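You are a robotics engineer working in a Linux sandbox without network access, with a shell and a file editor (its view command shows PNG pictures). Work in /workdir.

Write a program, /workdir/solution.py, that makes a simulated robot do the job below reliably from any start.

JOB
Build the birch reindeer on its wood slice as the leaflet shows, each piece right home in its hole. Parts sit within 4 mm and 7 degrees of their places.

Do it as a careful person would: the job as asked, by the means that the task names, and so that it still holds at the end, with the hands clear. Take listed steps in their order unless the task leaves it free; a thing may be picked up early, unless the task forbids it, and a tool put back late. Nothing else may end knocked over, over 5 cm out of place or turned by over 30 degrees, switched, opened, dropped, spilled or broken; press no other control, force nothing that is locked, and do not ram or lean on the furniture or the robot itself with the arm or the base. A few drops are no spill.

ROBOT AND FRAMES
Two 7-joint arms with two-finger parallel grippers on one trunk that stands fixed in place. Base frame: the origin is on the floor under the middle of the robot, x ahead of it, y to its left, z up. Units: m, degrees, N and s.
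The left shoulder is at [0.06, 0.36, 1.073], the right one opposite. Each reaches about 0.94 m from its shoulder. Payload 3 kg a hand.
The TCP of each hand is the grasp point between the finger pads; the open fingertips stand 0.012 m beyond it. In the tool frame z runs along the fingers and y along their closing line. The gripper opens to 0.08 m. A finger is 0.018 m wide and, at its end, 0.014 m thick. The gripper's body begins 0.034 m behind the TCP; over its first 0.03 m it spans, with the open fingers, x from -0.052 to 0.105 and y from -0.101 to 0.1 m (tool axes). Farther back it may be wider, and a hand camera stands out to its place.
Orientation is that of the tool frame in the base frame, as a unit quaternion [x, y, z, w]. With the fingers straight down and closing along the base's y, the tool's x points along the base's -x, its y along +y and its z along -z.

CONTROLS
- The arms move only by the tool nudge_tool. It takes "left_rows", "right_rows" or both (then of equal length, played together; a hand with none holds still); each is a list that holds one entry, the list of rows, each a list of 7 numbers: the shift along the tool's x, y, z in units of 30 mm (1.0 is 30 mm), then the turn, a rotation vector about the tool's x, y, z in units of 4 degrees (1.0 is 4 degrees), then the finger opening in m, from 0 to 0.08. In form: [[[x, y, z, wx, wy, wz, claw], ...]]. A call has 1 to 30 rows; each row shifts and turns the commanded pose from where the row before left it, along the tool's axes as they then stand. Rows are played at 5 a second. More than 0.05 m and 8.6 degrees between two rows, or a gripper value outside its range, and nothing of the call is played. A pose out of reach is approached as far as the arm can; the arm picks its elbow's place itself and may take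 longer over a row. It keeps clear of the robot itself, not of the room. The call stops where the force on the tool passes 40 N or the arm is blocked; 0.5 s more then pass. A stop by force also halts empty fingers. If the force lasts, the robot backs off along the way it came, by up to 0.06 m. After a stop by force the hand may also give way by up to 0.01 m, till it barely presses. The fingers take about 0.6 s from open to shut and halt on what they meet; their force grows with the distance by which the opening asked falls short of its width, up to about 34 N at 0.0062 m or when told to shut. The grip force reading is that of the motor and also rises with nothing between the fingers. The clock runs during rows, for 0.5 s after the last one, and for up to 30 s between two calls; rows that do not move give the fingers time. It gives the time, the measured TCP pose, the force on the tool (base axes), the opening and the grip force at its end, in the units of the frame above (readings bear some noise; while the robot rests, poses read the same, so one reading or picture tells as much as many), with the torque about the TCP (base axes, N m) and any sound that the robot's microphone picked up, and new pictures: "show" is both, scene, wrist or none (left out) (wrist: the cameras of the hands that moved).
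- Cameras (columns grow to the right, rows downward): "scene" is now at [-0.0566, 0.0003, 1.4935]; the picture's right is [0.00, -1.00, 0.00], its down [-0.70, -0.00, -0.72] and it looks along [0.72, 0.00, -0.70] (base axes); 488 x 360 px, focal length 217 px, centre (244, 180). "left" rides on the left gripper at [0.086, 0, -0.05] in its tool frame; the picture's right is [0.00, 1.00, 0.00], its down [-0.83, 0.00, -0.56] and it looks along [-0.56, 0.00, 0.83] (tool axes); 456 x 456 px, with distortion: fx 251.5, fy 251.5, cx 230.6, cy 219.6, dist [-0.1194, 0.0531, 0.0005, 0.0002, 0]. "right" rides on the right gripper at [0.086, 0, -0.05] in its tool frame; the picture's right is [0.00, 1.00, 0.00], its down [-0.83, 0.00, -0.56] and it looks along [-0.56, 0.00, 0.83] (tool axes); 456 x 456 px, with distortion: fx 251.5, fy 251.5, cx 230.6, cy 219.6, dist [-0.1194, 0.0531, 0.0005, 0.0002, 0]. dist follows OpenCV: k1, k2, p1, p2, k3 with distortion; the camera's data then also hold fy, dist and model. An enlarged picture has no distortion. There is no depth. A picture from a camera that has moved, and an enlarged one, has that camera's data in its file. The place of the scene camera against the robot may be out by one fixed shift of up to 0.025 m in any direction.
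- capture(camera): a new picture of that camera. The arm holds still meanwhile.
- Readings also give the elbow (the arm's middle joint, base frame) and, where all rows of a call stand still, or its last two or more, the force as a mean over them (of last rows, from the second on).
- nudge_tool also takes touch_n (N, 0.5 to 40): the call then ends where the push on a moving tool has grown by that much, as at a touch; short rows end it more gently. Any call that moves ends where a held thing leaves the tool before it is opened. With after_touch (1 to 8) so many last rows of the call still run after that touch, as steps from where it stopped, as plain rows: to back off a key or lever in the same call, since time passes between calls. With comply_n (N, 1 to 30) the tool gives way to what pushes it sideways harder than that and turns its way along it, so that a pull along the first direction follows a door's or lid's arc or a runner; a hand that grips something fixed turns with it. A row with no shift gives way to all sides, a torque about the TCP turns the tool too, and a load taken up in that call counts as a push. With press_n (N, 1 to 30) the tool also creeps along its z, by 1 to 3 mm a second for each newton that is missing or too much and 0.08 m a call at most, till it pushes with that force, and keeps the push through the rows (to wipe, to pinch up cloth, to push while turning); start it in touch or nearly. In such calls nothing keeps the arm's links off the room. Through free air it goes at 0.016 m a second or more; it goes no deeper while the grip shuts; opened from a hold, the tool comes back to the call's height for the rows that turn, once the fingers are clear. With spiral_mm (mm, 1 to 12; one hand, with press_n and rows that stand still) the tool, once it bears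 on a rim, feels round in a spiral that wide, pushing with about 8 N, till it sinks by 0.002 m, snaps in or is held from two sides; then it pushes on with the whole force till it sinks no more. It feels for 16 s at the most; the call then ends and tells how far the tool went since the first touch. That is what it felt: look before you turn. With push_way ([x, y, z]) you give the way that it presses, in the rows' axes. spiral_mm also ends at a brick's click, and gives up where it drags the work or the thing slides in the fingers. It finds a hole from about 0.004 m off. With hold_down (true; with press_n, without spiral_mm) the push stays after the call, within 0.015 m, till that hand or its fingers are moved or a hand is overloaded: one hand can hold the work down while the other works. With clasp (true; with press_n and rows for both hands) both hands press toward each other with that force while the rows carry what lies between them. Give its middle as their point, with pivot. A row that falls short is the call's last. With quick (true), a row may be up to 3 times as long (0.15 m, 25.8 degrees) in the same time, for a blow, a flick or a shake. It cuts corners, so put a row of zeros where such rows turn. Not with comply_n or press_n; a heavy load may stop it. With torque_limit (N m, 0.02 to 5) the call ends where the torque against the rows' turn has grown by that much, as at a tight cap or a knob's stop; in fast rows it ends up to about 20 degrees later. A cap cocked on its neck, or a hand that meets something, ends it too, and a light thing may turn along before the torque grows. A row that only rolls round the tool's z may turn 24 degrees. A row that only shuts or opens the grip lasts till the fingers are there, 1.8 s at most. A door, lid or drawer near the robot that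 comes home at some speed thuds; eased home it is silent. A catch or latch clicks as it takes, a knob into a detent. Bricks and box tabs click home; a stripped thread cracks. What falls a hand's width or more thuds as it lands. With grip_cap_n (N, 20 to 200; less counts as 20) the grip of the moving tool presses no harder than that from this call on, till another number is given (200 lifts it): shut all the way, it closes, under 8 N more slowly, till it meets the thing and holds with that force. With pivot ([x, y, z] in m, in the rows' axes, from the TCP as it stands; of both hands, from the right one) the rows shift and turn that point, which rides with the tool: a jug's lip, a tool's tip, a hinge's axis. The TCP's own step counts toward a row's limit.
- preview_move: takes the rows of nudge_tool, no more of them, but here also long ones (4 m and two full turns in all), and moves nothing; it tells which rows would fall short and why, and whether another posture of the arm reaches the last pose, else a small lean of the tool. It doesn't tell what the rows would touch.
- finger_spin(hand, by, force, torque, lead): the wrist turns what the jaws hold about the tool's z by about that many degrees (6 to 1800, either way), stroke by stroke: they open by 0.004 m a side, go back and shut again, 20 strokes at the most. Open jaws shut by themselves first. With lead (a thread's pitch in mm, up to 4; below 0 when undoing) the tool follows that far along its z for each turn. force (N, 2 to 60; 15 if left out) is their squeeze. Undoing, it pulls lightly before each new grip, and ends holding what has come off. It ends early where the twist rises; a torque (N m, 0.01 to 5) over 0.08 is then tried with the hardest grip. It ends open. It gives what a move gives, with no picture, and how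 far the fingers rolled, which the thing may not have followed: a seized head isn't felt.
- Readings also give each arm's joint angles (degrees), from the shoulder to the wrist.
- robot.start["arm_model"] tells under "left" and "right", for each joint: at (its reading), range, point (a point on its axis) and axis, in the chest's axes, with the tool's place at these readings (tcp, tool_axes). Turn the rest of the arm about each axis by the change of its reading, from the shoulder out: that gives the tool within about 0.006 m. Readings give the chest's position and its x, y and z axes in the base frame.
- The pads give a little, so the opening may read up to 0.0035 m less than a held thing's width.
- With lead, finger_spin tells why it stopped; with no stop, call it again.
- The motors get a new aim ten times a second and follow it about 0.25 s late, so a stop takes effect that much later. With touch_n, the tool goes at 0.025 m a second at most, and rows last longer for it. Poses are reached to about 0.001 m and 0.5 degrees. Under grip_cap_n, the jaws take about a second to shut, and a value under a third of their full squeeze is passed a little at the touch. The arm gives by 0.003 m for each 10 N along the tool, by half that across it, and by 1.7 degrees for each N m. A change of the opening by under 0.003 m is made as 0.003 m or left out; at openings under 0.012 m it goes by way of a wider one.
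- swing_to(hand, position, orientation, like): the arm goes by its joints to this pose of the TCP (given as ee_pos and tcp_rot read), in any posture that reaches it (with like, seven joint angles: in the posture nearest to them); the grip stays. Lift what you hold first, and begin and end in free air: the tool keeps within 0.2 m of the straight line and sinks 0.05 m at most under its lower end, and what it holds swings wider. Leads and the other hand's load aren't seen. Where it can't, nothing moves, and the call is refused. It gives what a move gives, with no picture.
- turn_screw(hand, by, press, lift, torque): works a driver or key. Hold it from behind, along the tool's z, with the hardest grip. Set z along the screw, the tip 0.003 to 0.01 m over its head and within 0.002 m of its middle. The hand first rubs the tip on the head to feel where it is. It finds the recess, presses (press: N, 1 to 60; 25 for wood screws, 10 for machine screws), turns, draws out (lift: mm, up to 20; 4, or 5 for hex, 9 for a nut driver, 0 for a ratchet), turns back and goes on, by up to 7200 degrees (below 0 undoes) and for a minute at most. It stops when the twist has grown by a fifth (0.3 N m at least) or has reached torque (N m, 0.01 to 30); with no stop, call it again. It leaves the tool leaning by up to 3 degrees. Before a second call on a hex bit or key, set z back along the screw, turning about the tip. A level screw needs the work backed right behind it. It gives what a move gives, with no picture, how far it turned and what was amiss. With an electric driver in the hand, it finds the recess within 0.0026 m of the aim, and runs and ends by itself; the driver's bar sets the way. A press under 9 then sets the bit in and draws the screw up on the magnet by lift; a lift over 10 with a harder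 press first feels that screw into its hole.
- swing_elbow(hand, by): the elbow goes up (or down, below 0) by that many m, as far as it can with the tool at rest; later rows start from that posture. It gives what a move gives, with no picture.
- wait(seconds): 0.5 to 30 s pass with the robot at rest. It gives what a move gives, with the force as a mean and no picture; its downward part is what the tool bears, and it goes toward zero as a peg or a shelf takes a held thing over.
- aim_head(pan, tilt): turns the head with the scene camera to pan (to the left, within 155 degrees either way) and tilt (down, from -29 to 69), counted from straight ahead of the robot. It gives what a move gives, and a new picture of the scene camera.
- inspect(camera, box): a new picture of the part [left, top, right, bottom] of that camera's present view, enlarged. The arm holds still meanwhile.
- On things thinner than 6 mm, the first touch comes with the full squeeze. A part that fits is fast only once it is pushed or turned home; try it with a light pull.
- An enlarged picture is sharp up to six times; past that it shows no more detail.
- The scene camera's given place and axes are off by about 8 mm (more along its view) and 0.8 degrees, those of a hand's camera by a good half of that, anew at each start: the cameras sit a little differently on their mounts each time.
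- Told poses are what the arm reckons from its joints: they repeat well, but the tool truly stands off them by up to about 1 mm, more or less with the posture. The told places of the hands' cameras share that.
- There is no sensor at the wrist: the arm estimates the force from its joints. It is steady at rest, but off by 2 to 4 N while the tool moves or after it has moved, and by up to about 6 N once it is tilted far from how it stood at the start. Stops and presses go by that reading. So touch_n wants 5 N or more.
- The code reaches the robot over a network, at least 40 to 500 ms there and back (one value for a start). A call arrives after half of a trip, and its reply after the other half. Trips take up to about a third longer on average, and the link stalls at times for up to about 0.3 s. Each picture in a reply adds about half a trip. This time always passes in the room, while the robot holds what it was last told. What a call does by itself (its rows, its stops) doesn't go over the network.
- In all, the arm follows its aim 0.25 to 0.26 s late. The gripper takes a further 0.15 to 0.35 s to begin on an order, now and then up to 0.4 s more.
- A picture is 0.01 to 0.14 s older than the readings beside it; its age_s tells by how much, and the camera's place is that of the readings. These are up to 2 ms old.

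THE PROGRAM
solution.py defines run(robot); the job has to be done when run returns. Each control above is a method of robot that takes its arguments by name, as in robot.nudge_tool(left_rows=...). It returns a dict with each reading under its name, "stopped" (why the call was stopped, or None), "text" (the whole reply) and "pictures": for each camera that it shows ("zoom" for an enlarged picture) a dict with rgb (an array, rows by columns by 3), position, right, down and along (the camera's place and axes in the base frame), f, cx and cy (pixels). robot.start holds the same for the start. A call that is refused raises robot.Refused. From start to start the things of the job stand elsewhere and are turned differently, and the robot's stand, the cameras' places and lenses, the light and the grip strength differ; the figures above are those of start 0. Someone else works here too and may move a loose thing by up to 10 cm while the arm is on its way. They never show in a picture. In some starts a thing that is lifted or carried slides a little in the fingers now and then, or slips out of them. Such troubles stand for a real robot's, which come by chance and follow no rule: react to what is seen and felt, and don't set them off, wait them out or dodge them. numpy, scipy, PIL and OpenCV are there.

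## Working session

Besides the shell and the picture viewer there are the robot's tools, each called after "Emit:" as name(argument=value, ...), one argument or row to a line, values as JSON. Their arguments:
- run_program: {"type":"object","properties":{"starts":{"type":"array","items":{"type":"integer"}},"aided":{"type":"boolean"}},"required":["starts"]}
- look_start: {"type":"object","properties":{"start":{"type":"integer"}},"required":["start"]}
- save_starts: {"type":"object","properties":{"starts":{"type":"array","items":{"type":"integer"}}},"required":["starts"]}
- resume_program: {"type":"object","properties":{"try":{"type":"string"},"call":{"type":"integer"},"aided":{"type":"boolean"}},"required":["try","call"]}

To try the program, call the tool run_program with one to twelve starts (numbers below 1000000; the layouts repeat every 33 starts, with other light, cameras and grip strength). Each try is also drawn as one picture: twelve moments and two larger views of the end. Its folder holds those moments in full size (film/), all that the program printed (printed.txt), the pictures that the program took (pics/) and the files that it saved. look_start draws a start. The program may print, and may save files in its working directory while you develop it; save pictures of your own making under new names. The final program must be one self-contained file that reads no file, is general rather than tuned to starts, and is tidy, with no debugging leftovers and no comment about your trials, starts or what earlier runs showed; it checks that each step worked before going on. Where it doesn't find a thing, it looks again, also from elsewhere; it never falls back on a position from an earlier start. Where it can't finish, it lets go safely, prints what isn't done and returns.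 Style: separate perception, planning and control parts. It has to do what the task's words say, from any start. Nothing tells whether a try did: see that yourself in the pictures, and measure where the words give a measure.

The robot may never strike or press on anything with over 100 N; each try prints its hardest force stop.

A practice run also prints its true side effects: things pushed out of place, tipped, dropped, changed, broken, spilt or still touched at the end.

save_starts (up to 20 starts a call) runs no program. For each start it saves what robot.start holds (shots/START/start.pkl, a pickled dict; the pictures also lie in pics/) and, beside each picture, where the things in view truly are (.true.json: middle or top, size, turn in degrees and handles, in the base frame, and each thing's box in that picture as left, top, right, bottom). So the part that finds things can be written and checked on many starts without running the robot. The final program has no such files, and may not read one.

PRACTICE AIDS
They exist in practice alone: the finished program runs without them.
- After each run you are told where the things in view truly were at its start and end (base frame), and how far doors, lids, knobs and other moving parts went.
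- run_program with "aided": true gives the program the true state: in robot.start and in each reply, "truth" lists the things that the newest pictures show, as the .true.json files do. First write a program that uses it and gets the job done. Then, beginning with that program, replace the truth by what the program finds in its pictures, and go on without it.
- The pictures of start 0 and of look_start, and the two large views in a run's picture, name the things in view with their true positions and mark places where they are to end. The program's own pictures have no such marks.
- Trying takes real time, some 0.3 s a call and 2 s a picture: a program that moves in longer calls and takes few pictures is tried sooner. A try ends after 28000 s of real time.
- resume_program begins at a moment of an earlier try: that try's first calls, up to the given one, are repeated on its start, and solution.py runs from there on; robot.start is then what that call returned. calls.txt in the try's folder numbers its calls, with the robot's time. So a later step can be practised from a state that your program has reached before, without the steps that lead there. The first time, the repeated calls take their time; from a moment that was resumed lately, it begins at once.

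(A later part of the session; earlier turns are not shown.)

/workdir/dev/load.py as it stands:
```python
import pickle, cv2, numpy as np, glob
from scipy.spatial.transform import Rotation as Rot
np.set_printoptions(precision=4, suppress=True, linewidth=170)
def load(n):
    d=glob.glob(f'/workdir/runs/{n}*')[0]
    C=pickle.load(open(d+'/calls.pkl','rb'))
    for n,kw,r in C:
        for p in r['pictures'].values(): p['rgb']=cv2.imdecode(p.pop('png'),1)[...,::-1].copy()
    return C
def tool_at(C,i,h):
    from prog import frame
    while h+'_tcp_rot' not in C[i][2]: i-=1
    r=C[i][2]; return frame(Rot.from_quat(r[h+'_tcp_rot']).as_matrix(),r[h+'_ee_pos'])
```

Emit:
run_program(
  starts=[151,153,154,155,157,162,163],
)

```text
start 151: the program ran to its end; ended at 1239 s after 666 calls; force stops 0; side effects: none; picture: runs/040_start151/film.png
truly, at the start (base frame, m): small birch slice middle [0.728, 0.078, 0.752], turned -89.0 degrees; thin birch leg middle [0.591, 0.329, 0.788], turned -68.0 degrees; thin birch leg middle [0.647, 0.352, 0.788], turned -68.0 degrees; thin birch leg middle [0.612, 0.278, 0.788], turned -68.0 degrees; thin birch leg middle [0.667, 0.301, 0.788], turned -68.0 degrees; reindeer body middle [0.582, -0.139, 0.761], turned -89.0 degrees; thick birch neck middle [0.751, 0.26, 0.77], turned -137.0 degrees; red collar ring middle [0.797, 0.247, 0.747], turned -81.0 degrees; reindeer head middle [0.587, 0.119, 0.757], turned -111.0 degrees; brown antler middle [0.684, -0.185, 0.781], turned -23.0 degrees; brown antler middle [0.702, -0.144, 0.781], turned -23.0 degrees; red nose middle [0.594, 0.03, 0.758], turned -122.0 degrees; white pompom tail middle [0.743, 0.19, 0.76], turned -78.0 degrees; antler block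 middle [0.696, -0.112, 0.75], turned -23.0 degrees; leg block middle [0.639, 0.289, 0.75], turned -68.0 degrees; boxwood pick middle [0.618, 0.51, 0.773], turned -90.0 degrees
truly, at the end (base frame, m): small birch slice middle [0.727, 0.078, 0.752], turned -89.0 degrees; thin birch leg middle [0.739, 0.036, 0.792], turned -34.0 degrees; thin birch leg middle [0.717, 0.036, 0.792], turned -95.0 degrees; thin birch leg middle [0.737, 0.12, 0.792], turned -42.0 degrees; thin birch leg middle [0.716, 0.119, 0.792], turned -94.0 degrees; reindeer body middle [0.728, 0.078, 0.844], turned -89.0 degrees; thick birch neck middle [0.727, 0.122, 0.878], turned -148.0 degrees; red collar ring middle [0.728, 0.122, 0.873], turned -127.0 degrees; reindeer head middle [0.727, 0.138, 0.91], turned -90.0 degrees; brown antler middle [0.754, 0.129, 0.947], turned 0.0 degrees; brown antler middle [0.702, 0.128, 0.948], turned -180.0 degrees; red nose middle [0.727, 0.175, 0.903], turned 178.0 degrees; white pompom tail middle [0.729, 0.024, 0.868], turned -17.0 degrees; boxwood pick middle [0.618, 0.51, 0.773], turned -90.0 degrees; brass candle cup middle [0.597, 0.585, 0.756], turned -90.0 degrees; boxwood pick middle [0.696, 0.51, 0.773], turned -90.0 degrees
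[270] The leg is in.
[342] The leg is in.
[412] The leg is in.
[482] The leg is in.
[544] The body is in.
[608] The neck is in.
[689] The tail is in.
[710] Setback: the collar is not where it was.
[874] The collar is in.
[941] The head is in.
[1024] The antler is in.
[1113] The antler is in.
[1201] The nose is in.
[1239] The reindeer is built, and every piece was seen in its place.
real 1060s cpu 138s calls 667 pics 130

start 153: the program ran to its end; ended at 1547 s after 792 calls; force stops 0; side effects: none; picture: runs/040_start153/film.png
truly, at the start (base frame, m): small birch slice middle [0.72, 0.072, 0.752], turned -87.0 degrees; thin birch leg middle [0.62, 0.4, 0.788], turned -90.0 degrees; thin birch leg middle [0.68, 0.4, 0.788], turned -90.0 degrees; thin birch leg middle [0.62, 0.345, 0.788], turned -90.0 degrees; thin birch leg middle [0.68, 0.345, 0.788], turned -90.0 degrees; reindeer body middle [0.607, -0.109, 0.761], turned -96.0 degrees; thick birch neck middle [0.616, 0.45, 0.77], turned 143.0 degrees; red collar ring middle [0.606, 0.207, 0.747], turned -137.0 degrees; reindeer head middle [0.748, 0.252, 0.757], turned -95.0 degrees; brown antler middle [0.712, -0.207, 0.781], turned 3.0 degrees; brown antler middle [0.71, -0.162, 0.781], turned 3.0 degrees; red nose middle [0.579, 0.067, 0.758], turned -100.0 degrees; white pompom tail middle [0.834, -0.142, 0.76], turned -171.0 degrees; antler block middle [0.691, -0.136, 0.75], turned 3.0 degrees; leg block middle [0.65, 0.345, 0.75], turned -90.0 degrees; boxwood pick middle [0.618, 0.51, 0.773], turned -90.0 degrees
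truly, at the end (base frame, m): small birch slice middle [0.72, 0.072, 0.752], turned -87.0 degrees; thin birch leg middle [0.729, 0.115, 0.792], turned -42.0 degrees; thin birch leg middle [0.733, 0.031, 0.792], turned 62.0 degrees; thin birch leg middle [0.711, 0.029, 0.792], turned -162.0 degrees; thin birch leg middle [0.707, 0.113, 0.792], turned -118.0 degrees; reindeer body middle [0.72, 0.072, 0.844], turned -87.0 degrees; thick birch neck middle [0.718, 0.117, 0.878], turned 115.0 degrees; red collar ring middle [0.718, 0.117, 0.873], turned -148.0 degrees; reindeer head middle [0.717, 0.134, 0.91], turned -87.0 degrees; brown antler middle [0.743, 0.126, 0.947], turned 3.0 degrees; brown antler middle [0.691, 0.124, 0.947], turned -177.0 degrees; red nose middle [0.715, 0.171, 0.902], turned 174.0 degrees; white pompom tail middle [0.723, 0.018, 0.868], turned -123.0 degrees; boxwood pick middle [0.618, 0.51, 0.773], turned -90.0 degrees; brass candle cup middle [0.597, 0.585, 0.756], turned -90.0 degrees; boxwood pick middle [0.696, 0.51, 0.773], turned -90.0 degrees
[271] The leg is in.
[344] The leg is in.
[411] The leg is in.
[483] The leg is in.
[549] The body is in.
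[620] The neck is in.
[657] Setback: the tail is not where it was.
[825] The tail is in.
[901] The collar is in.
[939] Setback: the head is not where it was.
[1071] Setback: the head is not where it was.
[1228] The head is in.
[1308] The antler is in.
[1404] The antler is in.
[1509] The nose is in.
[1547] The reindeer is built, and every piece was seen in its place.
real 1402s cpu 288s calls 793 pics 158

start 154: the program ran to its end; ended at 2217 s after 1215 calls; force stops 0; side effects: none; picture: runs/040_start154/film.png
truly, at the start (base frame, m): small birch slice middle [0.753, 0.104, 0.752], turned 107.0 degrees; thin birch leg middle [0.62, 0.35, 0.788], turned -90.0 degrees; thin birch leg middle [0.68, 0.35, 0.788], turned -90.0 degrees; thin birch leg middle [0.62, 0.295, 0.788], turned -90.0 degrees; thin birch leg middle [0.68, 0.295, 0.788], turned -90.0 degrees; reindeer body middle [0.603, -0.177, 0.761], turned -109.0 degrees; thick birch neck middle [0.84, 0.26, 0.77], turned 15.0 degrees; red collar ring middle [0.565, 0.244, 0.747], turned 37.0 degrees; reindeer head middle [0.627, -0.045, 0.757], turned -176.0 degrees; brown antler middle [0.708, -0.242, 0.781], turned 0.0 degrees; brown antler middle [0.708, -0.197, 0.781], turned 0.0 degrees; red nose middle [0.845, -0.15, 0.758], turned 27.0 degrees; white pompom tail middle [0.789, -0.139, 0.76], turned 9.0 degrees; antler block middle [0.69, -0.17, 0.75], turned 0.0 degrees; leg block middle [0.65, 0.295, 0.75], turned -90.0 degrees; boxwood pick middle [0.618, 0.46, 0.773], turned -90.0 degrees
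truly, at the end (base frame, m): small birch slice middle [0.753, 0.104, 0.752], turned 107.0 degrees; thin birch leg middle [0.755, 0.061, 0.792], turned -178.0 degrees; thin birch leg middle [0.731, 0.141, 0.792], turned -58.0 degrees; thin birch leg middle [0.752, 0.147, 0.792], turned -84.0 degrees; thin birch leg middle [0.776, 0.067, 0.792], turned -72.0 degrees; reindeer body middle [0.754, 0.104, 0.844], turned 107.0 degrees; thick birch neck middle [0.767, 0.06, 0.878], turned 2.0 degrees; red collar ring middle [0.767, 0.061, 0.873], turned 115.0 degrees; reindeer head middle [0.773, 0.044, 0.909], turned 107.0 degrees; brown antler middle [0.749, 0.042, 0.948], turned -163.0 degrees; brown antler middle [0.798, 0.057, 0.946], turned 17.0 degrees; red nose middle [0.784, 0.008, 0.899], turned 22.0 degrees; white pompom tail middle [0.738, 0.155, 0.868], turned -49.0 degrees; boxwood pick middle [0.618, 0.46, 0.773], turned -90.0 degrees; brass candle cup middle [0.597, 0.535, 0.756], turned -90.0 degrees; brass candle cup middle [0.597, 0.605, 0.756], turned -90.0 degrees
[254] The leg is in.
[423] The leg is in.
[488] The leg is in.
[549] The leg is in.
[614] Setback: the left hand fell short of its goal.
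[760] The neck is in.
[870] The tail is in.
[943] The collar is in.
[1006] The head is in.
[1080] The antler is in.
[1154] The antler is in.
[1265] Setback: the nose could not be taken up.
[1455] Setback: the nose could not be taken up.
[1661] Setback: the nose could not be taken up.
[1881] Setback: the nose could not be taken up.
[2124] The nose is in.
[2216] The reindeer is built, and every piece was seen in its place.
real 1837s cpu 347s calls 1216 pics 247

start 155: the program ran to its end; ended at 1229 s after 719 calls; force stops 0; side effects: none; picture: runs/040_start155/film.png
truly, at the start (base frame, m): small birch slice middle [0.678, 0.07, 0.752], turned -91.0 degrees; thin birch leg middle [0.628, 0.43, 0.788], turned -95.0 degrees; thin birch leg middle [0.687, 0.425, 0.788], turned -95.0 degrees; thin birch leg middle [0.623, 0.376, 0.788], turned -95.0 degrees; thin birch leg middle [0.683, 0.371, 0.788], turned -95.0 degrees; reindeer body middle [0.578, -0.119, 0.761], turned -89.0 degrees; thick birch neck middle [0.766, 0.222, 0.77], turned -149.0 degrees; red collar ring middle [0.694, 0.19, 0.747], turned -24.0 degrees; reindeer head middle [0.788, 0.299, 0.757], turned 167.0 degrees; brown antler middle [0.688, -0.192, 0.781], turned -6.0 degrees; brown antler middle [0.693, -0.148, 0.781], turned -6.0 degrees; red nose middle [0.776, -0.051, 0.758], turned 124.0 degrees; white pompom tail middle [0.747, -0.1, 0.76], turned -115.0 degrees; antler block middle [0.679, -0.119, 0.75], turned -6.0 degrees; leg block middle [0.653, 0.373, 0.75], turned -95.0 degrees; boxwood pick middle [0.618, 0.51, 0.773], turned -90.0 degrees
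truly, at the end (base frame, m): small birch slice middle [0.678, 0.07, 0.752], turned -91.0 degrees; thin birch leg middle [0.69, 0.111, 0.792], turned -147.0 degrees; thin birch leg middle [0.668, 0.112, 0.792], turned 23.0 degrees; thin birch leg middle [0.666, 0.028, 0.792], turned -62.0 degrees; thin birch leg middle [0.689, 0.028, 0.792], turned -109.0 degrees; reindeer body middle [0.678, 0.07, 0.844], turned 89.0 degrees; thick birch neck middle [0.678, 0.025, 0.878], turned -151.0 degrees; red collar ring middle [0.678, 0.026, 0.873], turned 35.0 degrees; reindeer head middle [0.677, 0.009, 0.91], turned 88.0 degrees; brown antler middle [0.651, 0.019, 0.947], turned 178.0 degrees; brown antler middle [0.703, 0.017, 0.947], turned -1.0 degrees; red nose middle [0.677, -0.03, 0.902], turned 28.0 degrees; white pompom tail middle [0.679, 0.124, 0.868], turned -26.0 degrees; boxwood pick middle [0.618, 0.51, 0.773], turned -90.0 degrees; brass candle cup middle [0.597, 0.585, 0.756], turned -90.0 degrees; boxwood pick middle [0.696, 0.51, 0.773], turned -90.0 degrees
[249] The leg is in.
[311] The leg is in.
[372] The leg is in.
[437] The leg is in.
[506] The body is in.
[568] The neck is in.
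[647] The tail is in.
[719] The collar is in.
[739] Setback: the head is not where it was.
[892] The head is in.
[964] The antler is in.
[1035] The antler is in.
[1142] The nose is in.
[1229] The reindeer is built, and every piece was seen in its place.
real 1113s cpu 170s calls 720 pics 134

start 157: the program ran to its end; ended at 1313 s after 747 calls; force stops 0; side effects: none; picture: runs/040_start157/film.png
truly, at the start (base frame, m): small birch slice middle [0.765, -0.019, 0.752], turned 90.0 degrees; thin birch leg middle [0.71, 0.257, 0.788], turned -57.0 degrees; thin birch leg middle [0.76, 0.29, 0.788], turned -57.0 degrees; thin birch leg middle [0.74, 0.211, 0.788], turned -57.0 degrees; thin birch leg middle [0.79, 0.244, 0.788], turned -57.0 degrees; reindeer body middle [0.597, -0.236, 0.761], turned -89.0 degrees; thick birch neck middle [0.621, 0.219, 0.77], turned 103.0 degrees; red collar ring middle [0.63, 0.062, 0.747], turned 27.0 degrees; reindeer head middle [0.587, -0.088, 0.757], turned -85.0 degrees; brown antler middle [0.696, -0.335, 0.781], turned -4.0 degrees; brown antler middle [0.699, -0.291, 0.781], turned -4.0 degrees; red nose middle [0.754, -0.147, 0.758], turned -62.0 degrees; white pompom tail middle [0.842, -0.22, 0.76], turned 170.0 degrees; boxwood pick middle [0.618, 0.36, 0.773], turned -90.0 degrees; boxwood pick middle [0.696, 0.36, 0.773], turned -90.0 degrees; leg block middle [0.765, 0.227, 0.75], turned -57.0 degrees
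truly, at the end (base frame, m): small birch slice middle [0.765, -0.019, 0.752], turned 91.0 degrees; thin birch leg middle [0.753, 0.023, 0.792], turned -11.0 degrees; thin birch leg middle [0.775, 0.023, 0.792], turned 30.0 degrees; thin birch leg middle [0.776, -0.061, 0.792], turned -161.0 degrees; thin birch leg middle [0.754, -0.061, 0.792], turned -41.0 degrees; reindeer body middle [0.765, -0.02, 0.844], turned 90.0 degrees; thick birch neck middle [0.765, -0.065, 0.878], turned 75.0 degrees; red collar ring middle [0.766, -0.064, 0.873], turned -123.0 degrees; reindeer head middle [0.765, -0.082, 0.909], turned 90.0 degrees; brown antler middle [0.74, -0.077, 0.947], turned -180.0 degrees; brown antler middle [0.791, -0.076, 0.947], turned 0.0 degrees; red nose middle [0.765, -0.119, 0.899], turned -141.0 degrees; white pompom tail middle [0.764, 0.034, 0.868], turned -160.0 degrees; brass candle cup middle [0.597, 0.505, 0.756], turned -90.0 degrees; brass candle cup middle [0.597, 0.435, 0.756], turned -90.0 degrees; brass candle cup middle [0.597, 0.575, 0.756], turned -90.0 degrees
[162] Setback: the right camera shows the slice too seldom.
[424] The leg is in.
[494] The leg is in.
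[563] The leg is in.
[625] The leg is in.
[690] The body is in.
[754] The neck is in.
[826] The tail is in.
[899] The collar is in.
[963] The head is in.
[1037] The antler is in.
[1110] The antler is in.
[1277] The nose is in.
[1313] The reindeer is built, and every piece was seen in its place.
real 1072s cpu 139s calls 748 pics 146

start 162: the program ran to its end; ended at 961 s after 634 calls; force stops 0; side effects: none; picture: runs/040_start162/film.png
truly, at the start (base frame, m): small birch slice middle [0.716, 0.037, 0.752], turned -88.0 degrees; thin birch leg middle [0.62, 0.35, 0.788], turned -90.0 degrees; thin birch leg middle [0.68, 0.35, 0.788], turned -90.0 degrees; thin birch leg middle [0.62, 0.295, 0.788], turned -90.0 degrees; thin birch leg middle [0.68, 0.295, 0.788], turned -90.0 degrees; reindeer body middle [0.6, -0.178, 0.761], turned 94.0 degrees; thick birch neck middle [0.743, 0.38, 0.77], turned 25.0 degrees; red collar ring middle [0.563, 0.193, 0.747], turned 61.0 degrees; reindeer head middle [0.753, 0.229, 0.757], turned 7.0 degrees; brown antler middle [0.698, -0.255, 0.781], turned -12.0 degrees; brown antler middle [0.708, -0.211, 0.781], turned -12.0 degrees; red nose middle [0.879, -0.214, 0.758], turned 39.0 degrees; white pompom tail middle [0.774, 0.156, 0.76], turned -140.0 degrees; boxwood pick middle [0.618, 0.46, 0.773], turned -90.0 degrees; boxwood pick middle [0.696, 0.46, 0.773], turned -90.0 degrees; leg block middle [0.65, 0.295, 0.75], turned -90.0 degrees
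truly, at the end (base frame, m): small birch slice middle [0.716, 0.037, 0.752], turned -88.0 degrees; thin birch leg middle [0.729, -0.004, 0.792], turned -57.0 degrees; thin birch leg middle [0.726, 0.08, 0.792], turned -118.0 degrees; thin birch leg middle [0.704, 0.079, 0.792], turned -58.0 degrees; thin birch leg middle [0.706, -0.005, 0.792], turned -73.0 degrees; reindeer body middle [0.716, 0.038, 0.844], turned 92.0 degrees; thick birch neck middle [0.718, -0.007, 0.878], turned -88.0 degrees; red collar ring middle [0.717, -0.007, 0.873], turned 69.0 degrees; reindeer head middle [0.718, -0.023, 0.91], turned 92.0 degrees; brown antler middle [0.692, -0.014, 0.947], turned -178.0 degrees; brown antler middle [0.744, -0.012, 0.947], turned 2.0 degrees; red nose middle [0.719, -0.062, 0.902], turned 10.0 degrees; white pompom tail middle [0.715, 0.092, 0.868], turned 162.0 degrees; boxwood pick middle [0.618, 0.46, 0.773], turned -90.0 degrees; brass candle cup middle [0.597, 0.535, 0.756], turned -90.0 degrees; brass candle cup middle [0.597, 0.605, 0.756], turned -90.0 degrees
[249] The leg is in.
[306] The leg is in.
[363] The leg is in.
[413] The leg is in.
[464] The body is in.
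[520] The neck is in.
[585] The tail is in.
[647] The collar is in.
[704] The head is in.
[773] The antler is in.
[844] The antler is in.
[922] The nose is in.
[961] The reindeer is built, and every piece was seen in its place.
real 947s cpu 145s calls 635 pics 118

start 163: the program ran to its end; ended at 1189 s after 679 calls; force stops 0; side effects: none; picture: runs/040_start163/film.png
truly, at the start (base frame, m): small birch slice middle [0.738, -0.081, 0.752], turned -94.0 degrees; thin birch leg middle [0.638, 0.268, 0.788], turned -97.0 degrees; thin birch leg middle [0.697, 0.261, 0.788], turned -97.0 degrees; thin birch leg middle [0.631, 0.214, 0.788], turned -97.0 degrees; thin birch leg middle [0.691, 0.206, 0.788], turned -97.0 degrees; reindeer body middle [0.8, -0.254, 0.761], turned 70.0 degrees; thick birch neck middle [0.571, 0.306, 0.77], turned 16.0 degrees; red collar ring middle [0.807, 0.066, 0.747], turned -115.0 degrees; reindeer head middle [0.594, 0.064, 0.757], turned -120.0 degrees; brown antler middle [0.684, -0.35, 0.781], turned 9.0 degrees; brown antler middle [0.677, -0.306, 0.781], turned 9.0 degrees; red nose middle [0.589, -0.345, 0.758], turned -17.0 degrees; white pompom tail middle [0.562, -0.227, 0.76], turned 159.0 degrees; boxwood pick middle [0.618, 0.36, 0.773], turned -90.0 degrees; leg block middle [0.661, 0.21, 0.75], turned -97.0 degrees; boxwood pick middle [0.696, 0.36, 0.773], turned -90.0 degrees
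truly, at the end (base frame, m): small birch slice middle [0.738, -0.081, 0.752], turned -94.0 degrees; thin birch leg middle [0.73, -0.038, 0.792], turned 114.0 degrees; thin birch leg middle [0.724, -0.122, 0.792], turned 118.0 degrees; thin birch leg middle [0.746, -0.123, 0.792], turned -124.0 degrees; thin birch leg middle [0.752, -0.04, 0.792], turned 57.0 degrees; reindeer body middle [0.738, -0.08, 0.844], turned 86.0 degrees; thick birch neck middle [0.736, -0.126, 0.878], turned -109.0 degrees; red collar ring middle [0.736, -0.125, 0.873], turned -87.0 degrees; reindeer head middle [0.734, -0.143, 0.909], turned 86.0 degrees; brown antler middle [0.709, -0.136, 0.947], turned 176.0 degrees; brown antler middle [0.76, -0.139, 0.947], turned -4.0 degrees; red nose middle [0.732, -0.18, 0.899], turned -16.0 degrees; white pompom tail middle [0.742, -0.027, 0.868], turned -84.0 degrees; brass candle cup middle [0.597, 0.505, 0.756], turned -90.0 degrees; brass candle cup middle [0.597, 0.435, 0.756], turned -90.0 degrees; brass candle cup middle [0.597, 0.575, 0.756], turned -90.0 degrees
[280] The leg is in.
[349] The leg is in.
[413] The leg is in.
[477] The leg is in.
[499] Setback: the body is not where it was.
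[644] The body is in.
[709] The neck is in.
[789] The tail is in.
[861] The collar is in.
[923] The head is in.
[991] The antler is in.
[1069] The antler is in.
[1151] The nose is in.
[1189] The reindeer is built, and every piece was seen in its place.
real 1039s cpu 134s calls 680 pics 132
```

```bash
cd /workdir && f=runs/040_start154/log.txt; n=$(grep -n "add nose" $f | head -1 | cut -d: -f1); tail -n +$n $f | grep -v -E "SEATED|check |plan_review|find slice|slice GUIDE|find .*block" | cut -c1-150 | head -90
```

```text
1154.5 -- S24 call 671 add nose
1154.5 plan_fetch nose right 1.5 tilt 40 grip [0. 0. 6.]  
1174.6 measure #121 nose FALLEN x2 sup 0.59 n96 d [ 0.2 -0.2 -0.3] [ 0. -0. -0.] 
1174.6 measure #122 nose FALLEN x2 sup 0.57 n168 d [ 0.  0. -0.] [-0.  -0.1 -0. ] 
1174.6 plan_rescue nose right 15.7 tilt 19 grip [ -0.3   -0.2  -23.49] R (2.8s)
1174.6 plan_fetch nose right 15.7 tilt 19 grip [ -0.3   -0.2  -23.49] R (6.9s)
1194.7 measure #123 nose FALLEN x2 sup 0.69 n96 d [-0.1 -0.6  1.4] [-0. -0. -0.] 
1194.7 measure #124 nose STANDING x2 sup 0.76 n154 d [-0.1 -0.   1.2] [-0.1  0.9 -0. ] 
1194.7 plan_fetch nose right 1.5 tilt 39 grip [0. 0. 6.]  
1208.2 measure #125 nose FALLEN x2 sup 0.46 n96 d [ 0.2  0.5 -0.5] [-0.  0. -0.] 
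1208.2 measure #126 nose FALLEN x2 sup 0.48 n165 d [-0.1 -0.  -0.8] [-0.4  0.5 -0. ] 
1208.2 plan_rescue nose right 15.7 tilt 19 grip [ -0.52  -0.05 -23.5 ] R (2.9s)
1208.2 plan_fetch nose right 15.7 tilt 19 grip [ -0.52  -0.05 -23.5 ] R (6.9s)
1229.8 measure #127 nose FALLEN x2 sup 0.68 n96 d [-0.  -0.5  1.4] [-0. -0.  0.] 
1229.8 measure #128 nose STANDING x2 sup 0.75 n154 d [-0.  -0.   1.3] [-0.1  1.1 -0. ] 
1229.8 plan_fetch nose right 1.5 tilt 39 grip [0. 0. 6.]  
1243.3 measure #129 nose FALLEN x2 sup 0.59 n96 d [ 0.3  0.6 -1.7] [-0.  0. -0.] 
1243.3 measure #130 nose FALLEN x2 sup 0.55 n165 d [ 0.   0.  -0.1] [-0.1 -0.1  0. ] 
1243.3 plan_rescue nose right 15.7 tilt 17 grip [  0.22  -0.31 -23.49] R (2.8s)
1243.3 plan_fetch nose right 15.7 tilt 17 grip [  0.22  -0.31 -23.49] R (6.8s)
1264.8 measure #131 nose FALLEN x2 sup 0.70 n96 d [-0.4 -0.2  1.6] [-0. -0.  0.] 
1264.8 measure #132 nose STANDING x2 sup 0.77 n152 d [-0.   0.   1.1] [-0.1  1.  -0. ] 
1264.8 >> Setback: the nose could not be taken up.
1264.8 -- S25 call 723 take_stock
1348.9 measure #143 head WOBBLE x2 sup 0.79 n401 d [-0.4 -0.  -0.3] [-1.2  0.3  0.5] 
1348.9 -- S26 call 771 add nose
1348.9 plan_fetch nose right 1.5 tilt 40 grip [0. 0. 6.]  
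1363.8 measure #146 nose FALLEN x2 sup 0.51 n96 d [0.1 0.3 0.5] [-0.  0. -0.] 
1363.8 measure #147 nose FALLEN x2 sup 0.54 n168 d [0.  0.  0.1] [ 1.3 -9.3 -0.1] 
1363.8 plan_rescue nose right 15.2 tilt 18 grip [ -0.41  -0.36 -23.53] R (2.8s)
1363.8 plan_fetch nose right 15.2 tilt 18 grip [ -0.41  -0.36 -23.53] R (7.2s)
1384.7 measure #148 nose FALLEN x2 sup 0.69 n96 d [-0.4 -0.3  0.7] [-0.  0. -0.] 
1384.7 measure #149 nose STANDING x2 sup 0.78 n154 d [0.  0.1 1.1] [0.1 1.  0. ] 
1384.7 plan_fetch nose right 1.5 tilt 39 grip [0. 0. 6.]  
1398.9 measure #150 nose FALLEN x2 sup 0.59 n96 d [ 0.2  0.2 -1.5] [ 0. -0. -0.] 
1398.9 measure #151 nose FALLEN x2 sup 0.55 n165 d [ 0. -0.  0.] [-0.4 -0.3  0. ] 
1398.9 plan_rescue nose right 15.7 tilt 19 grip [ -0.37  -0.17 -23.49] R (3.0s)
1398.9 plan_fetch nose right 15.7 tilt 19 grip [ -0.37  -0.17 -23.49] R (7.3s)
1419.4 measure #152 nose FALLEN x2 sup 0.67 n96 d [-0.  -0.4  1.5] [-0. -0.  0.] 
1419.4 measure #153 nose STANDING x2 sup 0.76 n154 d [-0.  -0.   1.2] [-0.2  1.  -0. ] 
1419.4 plan_fetch nose right 1.5 tilt 39 grip [0. 0. 6.]  
1433.5 measure #154 nose FALLEN x2 sup 0.57 n96 d [ 0.2  0.5 -1.1] [-0.  0. -0.] 
1433.5 measure #155 nose FALLEN x2 sup 0.53 n168 d [ 0.   0.  -0.1] [ 0.1  0.1 -0. ] 
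1433.5 plan_rescue nose right 15.7 tilt 19 grip [ -0.02  -0.07 -23.5 ] R (3.0s)
1433.5 plan_fetch nose right 15.7 tilt 19 grip [ -0.02  -0.07 -23.5 ] R (7.5s)
1454.6 measure #156 nose FALLEN x2 sup 0.66 n96 d [-0.3 -0.4  1.3] [-0. -0. -0.] 
1454.6 measure #157 nose STANDING x2 sup 0.73 n142 d [0.3 0.4 0.6] [-0.5  0.8 -0. ] 
1454.6 >> Setback: the nose could not be taken up.
1454.6 -- S27 call 819 take_stock
1546.3 measure #168 head WOBBLE x2 sup 0.79 n371 d [0.1 0.1 0.1] [ 0.7 -0.1 -0.1] 
1546.3 -- S28 call 871 add nose
1546.3 plan_fetch nose right 1.5 tilt 40 grip [0. 0. 6.]  
1569.3 measure #171 nose FALLEN x2 sup 0.55 n96 d [-0.  -0.1 -0.2] [ 0. -0. -0.] 
1569.3 measure #172 nose FALLEN x2 sup 0.57 n165 d [ 0.   0.  -0.1] [-0.  0. -0.] 
1569.3 plan_rescue nose right 15.7 tilt 18 grip [  0.07  -0.03 -23.5 ] R (3.0s)
1569.3 plan_fetch nose right 15.7 tilt 18 grip [  0.07  -0.03 -23.5 ] R (7.1s)
1590.4 measure #173 nose FALLEN x2 sup 0.65 n96 d [-0.9 -0.8  1.6] [ 0.  0. -0.] 
1590.4 measure #174 nose STANDING x2 sup 0.67 n153 d [-0.1 -0.1  1.4] [-0.1  1.   0. ] 
1590.4 plan_fetch nose right 1.5 tilt 39 grip [0. 0. 6.]  
1604.6 measure #175 nose FALLEN x2 sup 0.47 n96 d [ 1.1  0.8 -0.9] [-0.  0. -0.] 
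1604.6 measure #176 nose FALLEN x2 sup 0.53 n192 d [-0.  -0.   0.1] [ 2.6 -8.6 -0. ] 
1604.6 plan_rescue nose right 15.2 tilt 19 grip [ -0.5   -0.09 -23.54] R (2.9s)
1604.6 plan_fetch nose right 15.2 tilt 19 grip [ -0.5   -0.09 -23.54] R (7.3s)
1625.8 measure #177 nose FALLEN x2 sup 0.77 n96 d [ 0.  -0.2 -0. ] [ 0.  0. -0.] 
1625.8 measure #178 nose STANDING x2 sup 0.79 n154 d [-0.1 -0.   0.7] [0.2 1.1 0. ] 
1625.8 plan_fetch nose right 1.5 tilt 39 grip [0. 0. 6.]  
1640.2 measure #179 nose FALLEN x2 sup 0.45 n96 d [-0.1  0.4 -0. ] [-0.  0. -0.] 
1640.2 measure #180 nose FALLEN x2 sup 0.52 n186 d [-0.   0.  -0.5] [ 2.4 -8.7 -0. ] 
1640.2 plan_rescue nose right 15.2 tilt 18 grip [ -0.45   0.14 -23.53] R (2.9s)
1640.2 plan_fetch nose right 15.2 tilt 18 grip [ -0.45   0.14 -23.53] R (7.2s)
1661.0 measure #181 nose FALLEN x2 sup 0.74 n96 d [ 0.  -0.4  0.7] [-0. -0. -0.] 
1661.0 measure #182 nose STANDING x2 sup 0.77 n154 d [0.  0.1 0.8] [-0.1  1.  -0. ] 
1661.0 >> Setback: the nose could not be taken up.
1661.0 -- S29 call 923 take_stock
1746.5 measure #193 head WOBBLE x2 sup 0.78 n401 d [ 0.1  0.  -0.2] [-0.6  0.2  0.3] 
1746.5 -- S30 call 971 correct antler
1759.3 measure #196 antler ARMS x1 sup 0.41 n149 d [-1.7 -0.1 -2. ] [ 0.1 -0.   0. ] 
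1765.8 home_in miss [-0.42 -0.12  0.18] 0.23 
1767.1 take width 3.9 
1776.7 -- S31 call 984 add nose
1776.7 plan_fetch nose right 1.5 tilt 40 grip [0. 0. 6.]  
1790.2 measure #197 nose FALLEN x2 sup 0.46 n96 d [-0.4  0.3  0.7] [ 0. -0. -0.] 
1790.2 measure #198 nose FALLEN x2 sup 0.58 n164 d [-0.1 -0.  -3.3] [-4.9 -1.6 -0. ] 
1790.2 plan_rescue nose right 15.8 tilt 19 grip [ -0.8   -1.25 -23.33] R (3.3s)
1790.2 plan_fetch nose right 15.8 tilt 19 grip [ -0.8   -1.25 -23.33] R (7.7s)
1812.4 measure #199 nose FALLEN x2 sup 0.62 n96 d [-0.  -0.5  3.8] [-0. -0.  0.] 
1812.4 measure #200 nose STANDING x2 sup 0.66 n146 d [0.  0.  1.1] [-0.   0.9 -0. ] 
1812.4 plan_fetch nose right 1.5 tilt 39 grip [0. 0. 6.]  
1826.0 measure #201 nose FALLEN x2 sup 0.48 n96 d [ 0.1  0.4 -1. ] [-0.  0. -0.] 
1826.0 measure #202 nose FALLEN x2 sup 0.51 n166 d [ 0.  -0.  -0.2] [ 0.1  0.1 -0. ] 
```

```bash
cd /workdir && export OMP_NUM_THREADS=1 && cat dev/vmeas.py | head -20; python dev/vmeas.py 040_start154 300 122 124 126; grep -E "add nose|pin_pose" runs/040_start154/log.txt | head -3;  grep " find " runs/040_start154/log.txt | grep -o "nose[^ ]* *[^ ]* *[^ ]* " | head
```

```text
"""vmeas.py run size idx...: pictures of measurements with the fitted edges."""
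import sys,glob; sys.path.insert(0,'dev'); sys.path.insert(0,'.')
from load import *
def tiles(run,size,ids,dots=True):
    C=load(run); M,_=pickle.load(open(glob.glob(f'runs/{run}*')[0]+'/meas.pkl','rb')); out=[]
    for i in ids:
        for v in M[i]['views']:
            im=C[v['pic']][2]['pictures']['zoom']['rgb'][...,::-1]; k=size/len(im); im=cv2.resize(im,(size,size),interpolation=cv2.INTER_CUBIC)
            if dots:
                for p in (v['dots']+.5)*k-.5: cv2.circle(im,tuple(int(c*4) for c in p),4,(0,255,0),-1,cv2.LINE_AA,2)
            cv2.putText(im,f"#{i} {M[i]['name']} {M[i]['support']:.2f} p{v['pic']}",(3,14),0,0.45,(0,255,255),1,cv2.LINE_AA); out.append(im)
    return out
def save(T,cols):
    T=T+[T[0]*0]*(-len(T)%cols); cv2.imwrite('/tmp/w.png',np.vstack([np.hstack(T[i:i+cols]) for i in range(0,len(T),cols)]))
if __name__=='__main__':
    size=int(sys.argv[2]); T=tiles(sys.argv[1],size,map(int,sys.argv[3:])); save(T,min(len(T),1600//size))
1154.5 -- S24 call 671 add nose
1348.9 -- S26 call 771 add nose
1546.3 -- S28 call 871 add nose
nose[ 846 -150 
nose[ 845 -149 
nose[ 845 -150 
nose[ 845 -149 
nose[ 845 -150 
nose[ 846 -150 
```

View /tmp/w.png

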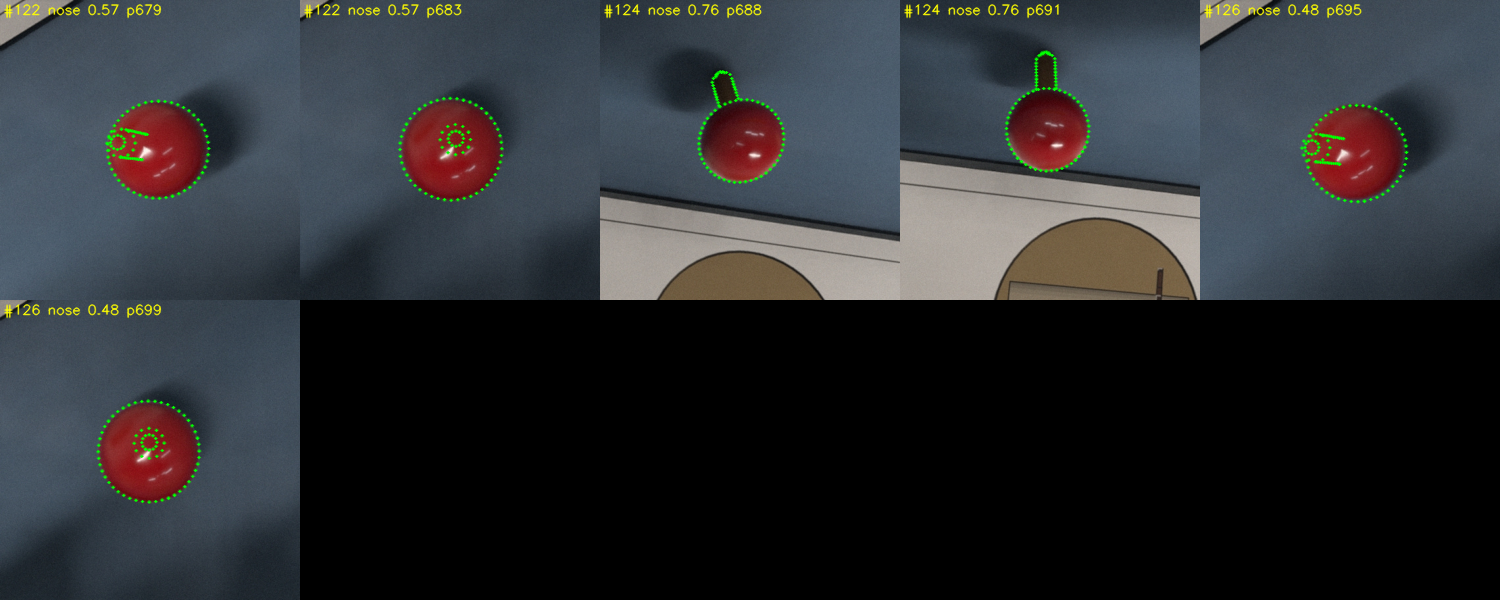

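```bash
cd /workdir && f=runs/040_start153/log.txt; n=$(grep -n "add head" $f | head -1 | cut -d: -f1); tail -n +$n $f | grep -v -E "SEATED|check |plan_review|find slice|slice GUIDE" | sed -E 's/find .*(head\[[^a-z]*).*/find \1/' | cut -c1-150 | head -26; echo; f=runs/040_start154/log.txt; grep -B14 "fell short" $f | cut -c1-170; echo; grep -B22 "too seldom" runs/040_start157/log.txt | cut -c1-130
```

```text
 901.0 -- S19 call 471 add head
 901.0 plan_rescue head NONE (1.6s)
 901.0 plan_fetch head NONE (16.8s)
 938.6 measure #82 head STANDING x2 sup 0.12 n403 d [ 1.3 -0.5 -0.1] [ 1.5 -0.  -0.1] 
 938.6 measure #83 head STANDING x2 sup 0.15 n363 d [ 1.1 -0.5 -0.1] [ 1.5 -0.4 -2.4] 
 938.6 measure #84 head FALLEN x2 sup 0.16 n395 d [ 3.1 -0.4 -3.1] [1.7 3.4 0.3] 
 938.6 measure #85 head FALLEN x2 sup 0.18 n354 d [ 3.  -0.4 -3.9] [ 1.6  3.4 -1.6] 
 938.6 >> Setback: the head is not where it was.
 938.6 -- S20 call 482 take_stock
1024.6 measure #88 head WOBBLE x2 sup 0.25 n180 d [-2.6 -1.1 -1.8] [-2.7 -0.  -3.4] 
1024.6 measure #89 head WOBBLE x2 sup 0.31 n183 d [ 1.5 -6.7  2.8] [ 3.1  1.5 -3.9] 
1024.6 find head[700 509 776]-12! (5.8
1024.6 -- S21 call 527 add head
1024.6 plan_rescue head NONE (1.8s)
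1024.6 plan_fetch head NONE (13.7s)
1071.0 measure #98 head STANDING x2 sup 0.29 n270 d [ 0.2 -0.6  0.1] [ 0.5 -1.3  8.1] 
1071.0 measure #99 head STANDING x2 sup 0.25 n230 d [-0.7 -0.9 -0.2] [ 0.3 -0.1  6.3] 
1071.0 measure #100 head FALLEN x2 sup 0.30 n243 d [ 0.4 -1.  -4.9] [ 5.7 -1.3  9.6] 
1071.0 measure #101 head FALLEN x2 sup 0.36 n268 d [-4.8  0.8 -3.8] [0.7 8.7 9.3] 
1071.0 >> Setback: the head is not where it was.
1071.0 -- S22 call 537 take_stock
1156.4 measure #104 head WOBBLE x2 sup 0.17 n339 d [ 4.1 -0.8  3. ] [-3.   1.9  0.3] 
1156.4 find head[748 253 754]85 (2.7
1156.4 -- S23 call 583 add head
1156.4 plan_fetch head left 0.2 tilt 0 grip [-8.  0.  5.]  
1186.2 measure #113 head STANDING x2 sup 0.98 n478 d [0.1 1.2 1.3] [ 0.1 -0.   0.2] 

 577.4 take width 50.3 
 579.2 -- S10 call 317 put_in body
 579.2 plan_peek [-52.66 -15.59  14.3 ] tilt 10 
 597.1 side_views eye-tip [array([ 156., -320.,   87.])] (1.7s)
 597.1 measure #55 slice GUIDE x1 sup 0.79 n276 d [-0.7 -0.2 -0.1] [-0.   0.2  0.5] 
 597.1 measure #56 slice ? x1 sup 0.78 n389 d [ 0.2  2.  -1.5] [ 0.1 -0.3 -0.5] 
 597.1 measure #57 body LOAD x2 sup 0.70 n246 d [-0.3  0.2  2.8] [-1.5 -2.  -0.4] 
 597.1 line_up arm err [ 0.  -0.3  1.1] tip [36.97  0.57 31.93] mouth [754.07 104.41 835.37] (2.7s)
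 604.4 home_in miss [-0.49  0.03 -0.58] 0.18 
 606.1 glide at [-0.8 -0.2 -6.7] lag [-0.4 -0.2 -0.1] F [-0.6, -1.9, -0.9] w 50.3 
 607.5 glide at [ -0.7  -0.2 -10.6] lag [-0.3 -0.2 -0.7] F [-0.4, -0.8, -0.2] w 50.3 
 608.8 glide at [ -0.   -0.5 -12.7] lag [ 0.4 -0.5  0.4] F [-1.4, -0.3, 1.3] w 50.3 
 609.8 slide_in True 
 613.5    !! 336 ['left hand out of reach, approached as far as the arm can: row 8 (row 8: the arm is stretched; short by 0.008 m and 0.0 degrees)']
 613.5 >> Setback: the left hand fell short of its goal.

  61.6 find slice[765 -22 764]105 
 108.9 measure #0 slice UNTUNED x1 sup 0.35 n143 d [ 3.4 -0.7 -4.9] [ 0.1 -0.2 -2.5] 
 108.9 measure #1 slice UNTUNED x1 sup 0.85 n143 d [-3.1  5.2 -5.9] [ -0.7   0.5 -14.5] 
 108.9 measure #2 slice UNTUNED x1 sup 0.49 n156 d [ 2.5  7.9 -1.1] [  0.   -0.7 -11.2] 
 108.9 measure #3 slice UNTUNED x1 sup 0.76 n156 d [-3.7 -3.8 -1.3] [ -0.1  -0.3 -13.9] 
 108.9 measure #4 slice UNTUNED x1 sup 0.57 n146 d [ 0.7 -3.3 -7.8] [-0.  -1.4 -9.8] 
 108.9 measure #5 slice UNTUNED x1 sup 0.82 n144 d [ 0.6  3.4 -7.6] [ -0.2   0.4 -14.4] 
 108.9 calibrate [-5.2   0.06 -2.81 -1.48  0.77 -0.37] slice [763.91 -19.26 762.87] 91.9 rms 1.15 
 108.9 measure #6 slice ARMS x1 sup 0.83 n143 d [ 1.8 -0.1  0.8] [-0.1  0.2 -0.6] 
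 108.9 measure #7 slice ARMS x1 sup 0.82 n143 d [-0.2 -0.1  0.4] [-0.  -0.3 -0.3] 
 108.9 measure #8 slice ARMS x1 sup 0.73 n156 d [1.7 0.  0.4] [-0.1  0.  -0.4] 
 108.9 measure #9 slice ARMS x1 sup 0.75 n156 d [ 0.3 -0.6 -0.4] [ 0.3  0.1 -0.6] 
 108.9 measure #10 slice ARMS x1 sup 0.60 n144 d [1.9 1.7 1.1] [-0.6  0.2 -0.6] 
 108.9 measure #11 slice ARMS x1 sup 0.74 n144 d [ 0.4  0.6 -0.3] [-0.7 -0.  -0.2] 
 108.9 calibrate [-4.19  3.43 -1.29 -0.64  0.28 -0.09] slice [764.82 -19.32 763.41] 91.0 rms 0.24 
 162.5 measure #12 slice UNTUNED x1 sup 0.45 n148 d [ -4.5   3.  -12.1] [-0.2  0.1  0.3] 
 162.5 measure #13 slice UNTUNED x1 sup 0.44 n156 d [ 7.6  0.5 -5.1] [ 0.2 -0.5  0.3] 
 162.5 measure #14 slice UNTUNED x1 sup 0.37 n156 d [  4.8  13.7 -10.8] [ 0.4 -0.3  1.8] 
 162.5 measure #15 slice UNTUNED x1 sup 0.39 n156 d [  3.   -6.  -14.5] [-0.3  0.   1.8] 
 162.5 measure #16 slice UNTUNED x1 sup 0.39 n156 d [-11.  -10.7   1.2] [ 0.4 -2.3 -7.6] 
 162.5 measure #17 slice UNTUNED x1 sup 0.40 n156 d [ 2.6 10.8  7.8] [-0.5  0.6 -9.7] 
 162.5 >> Setback: the right camera shows the slice too seldom.
```

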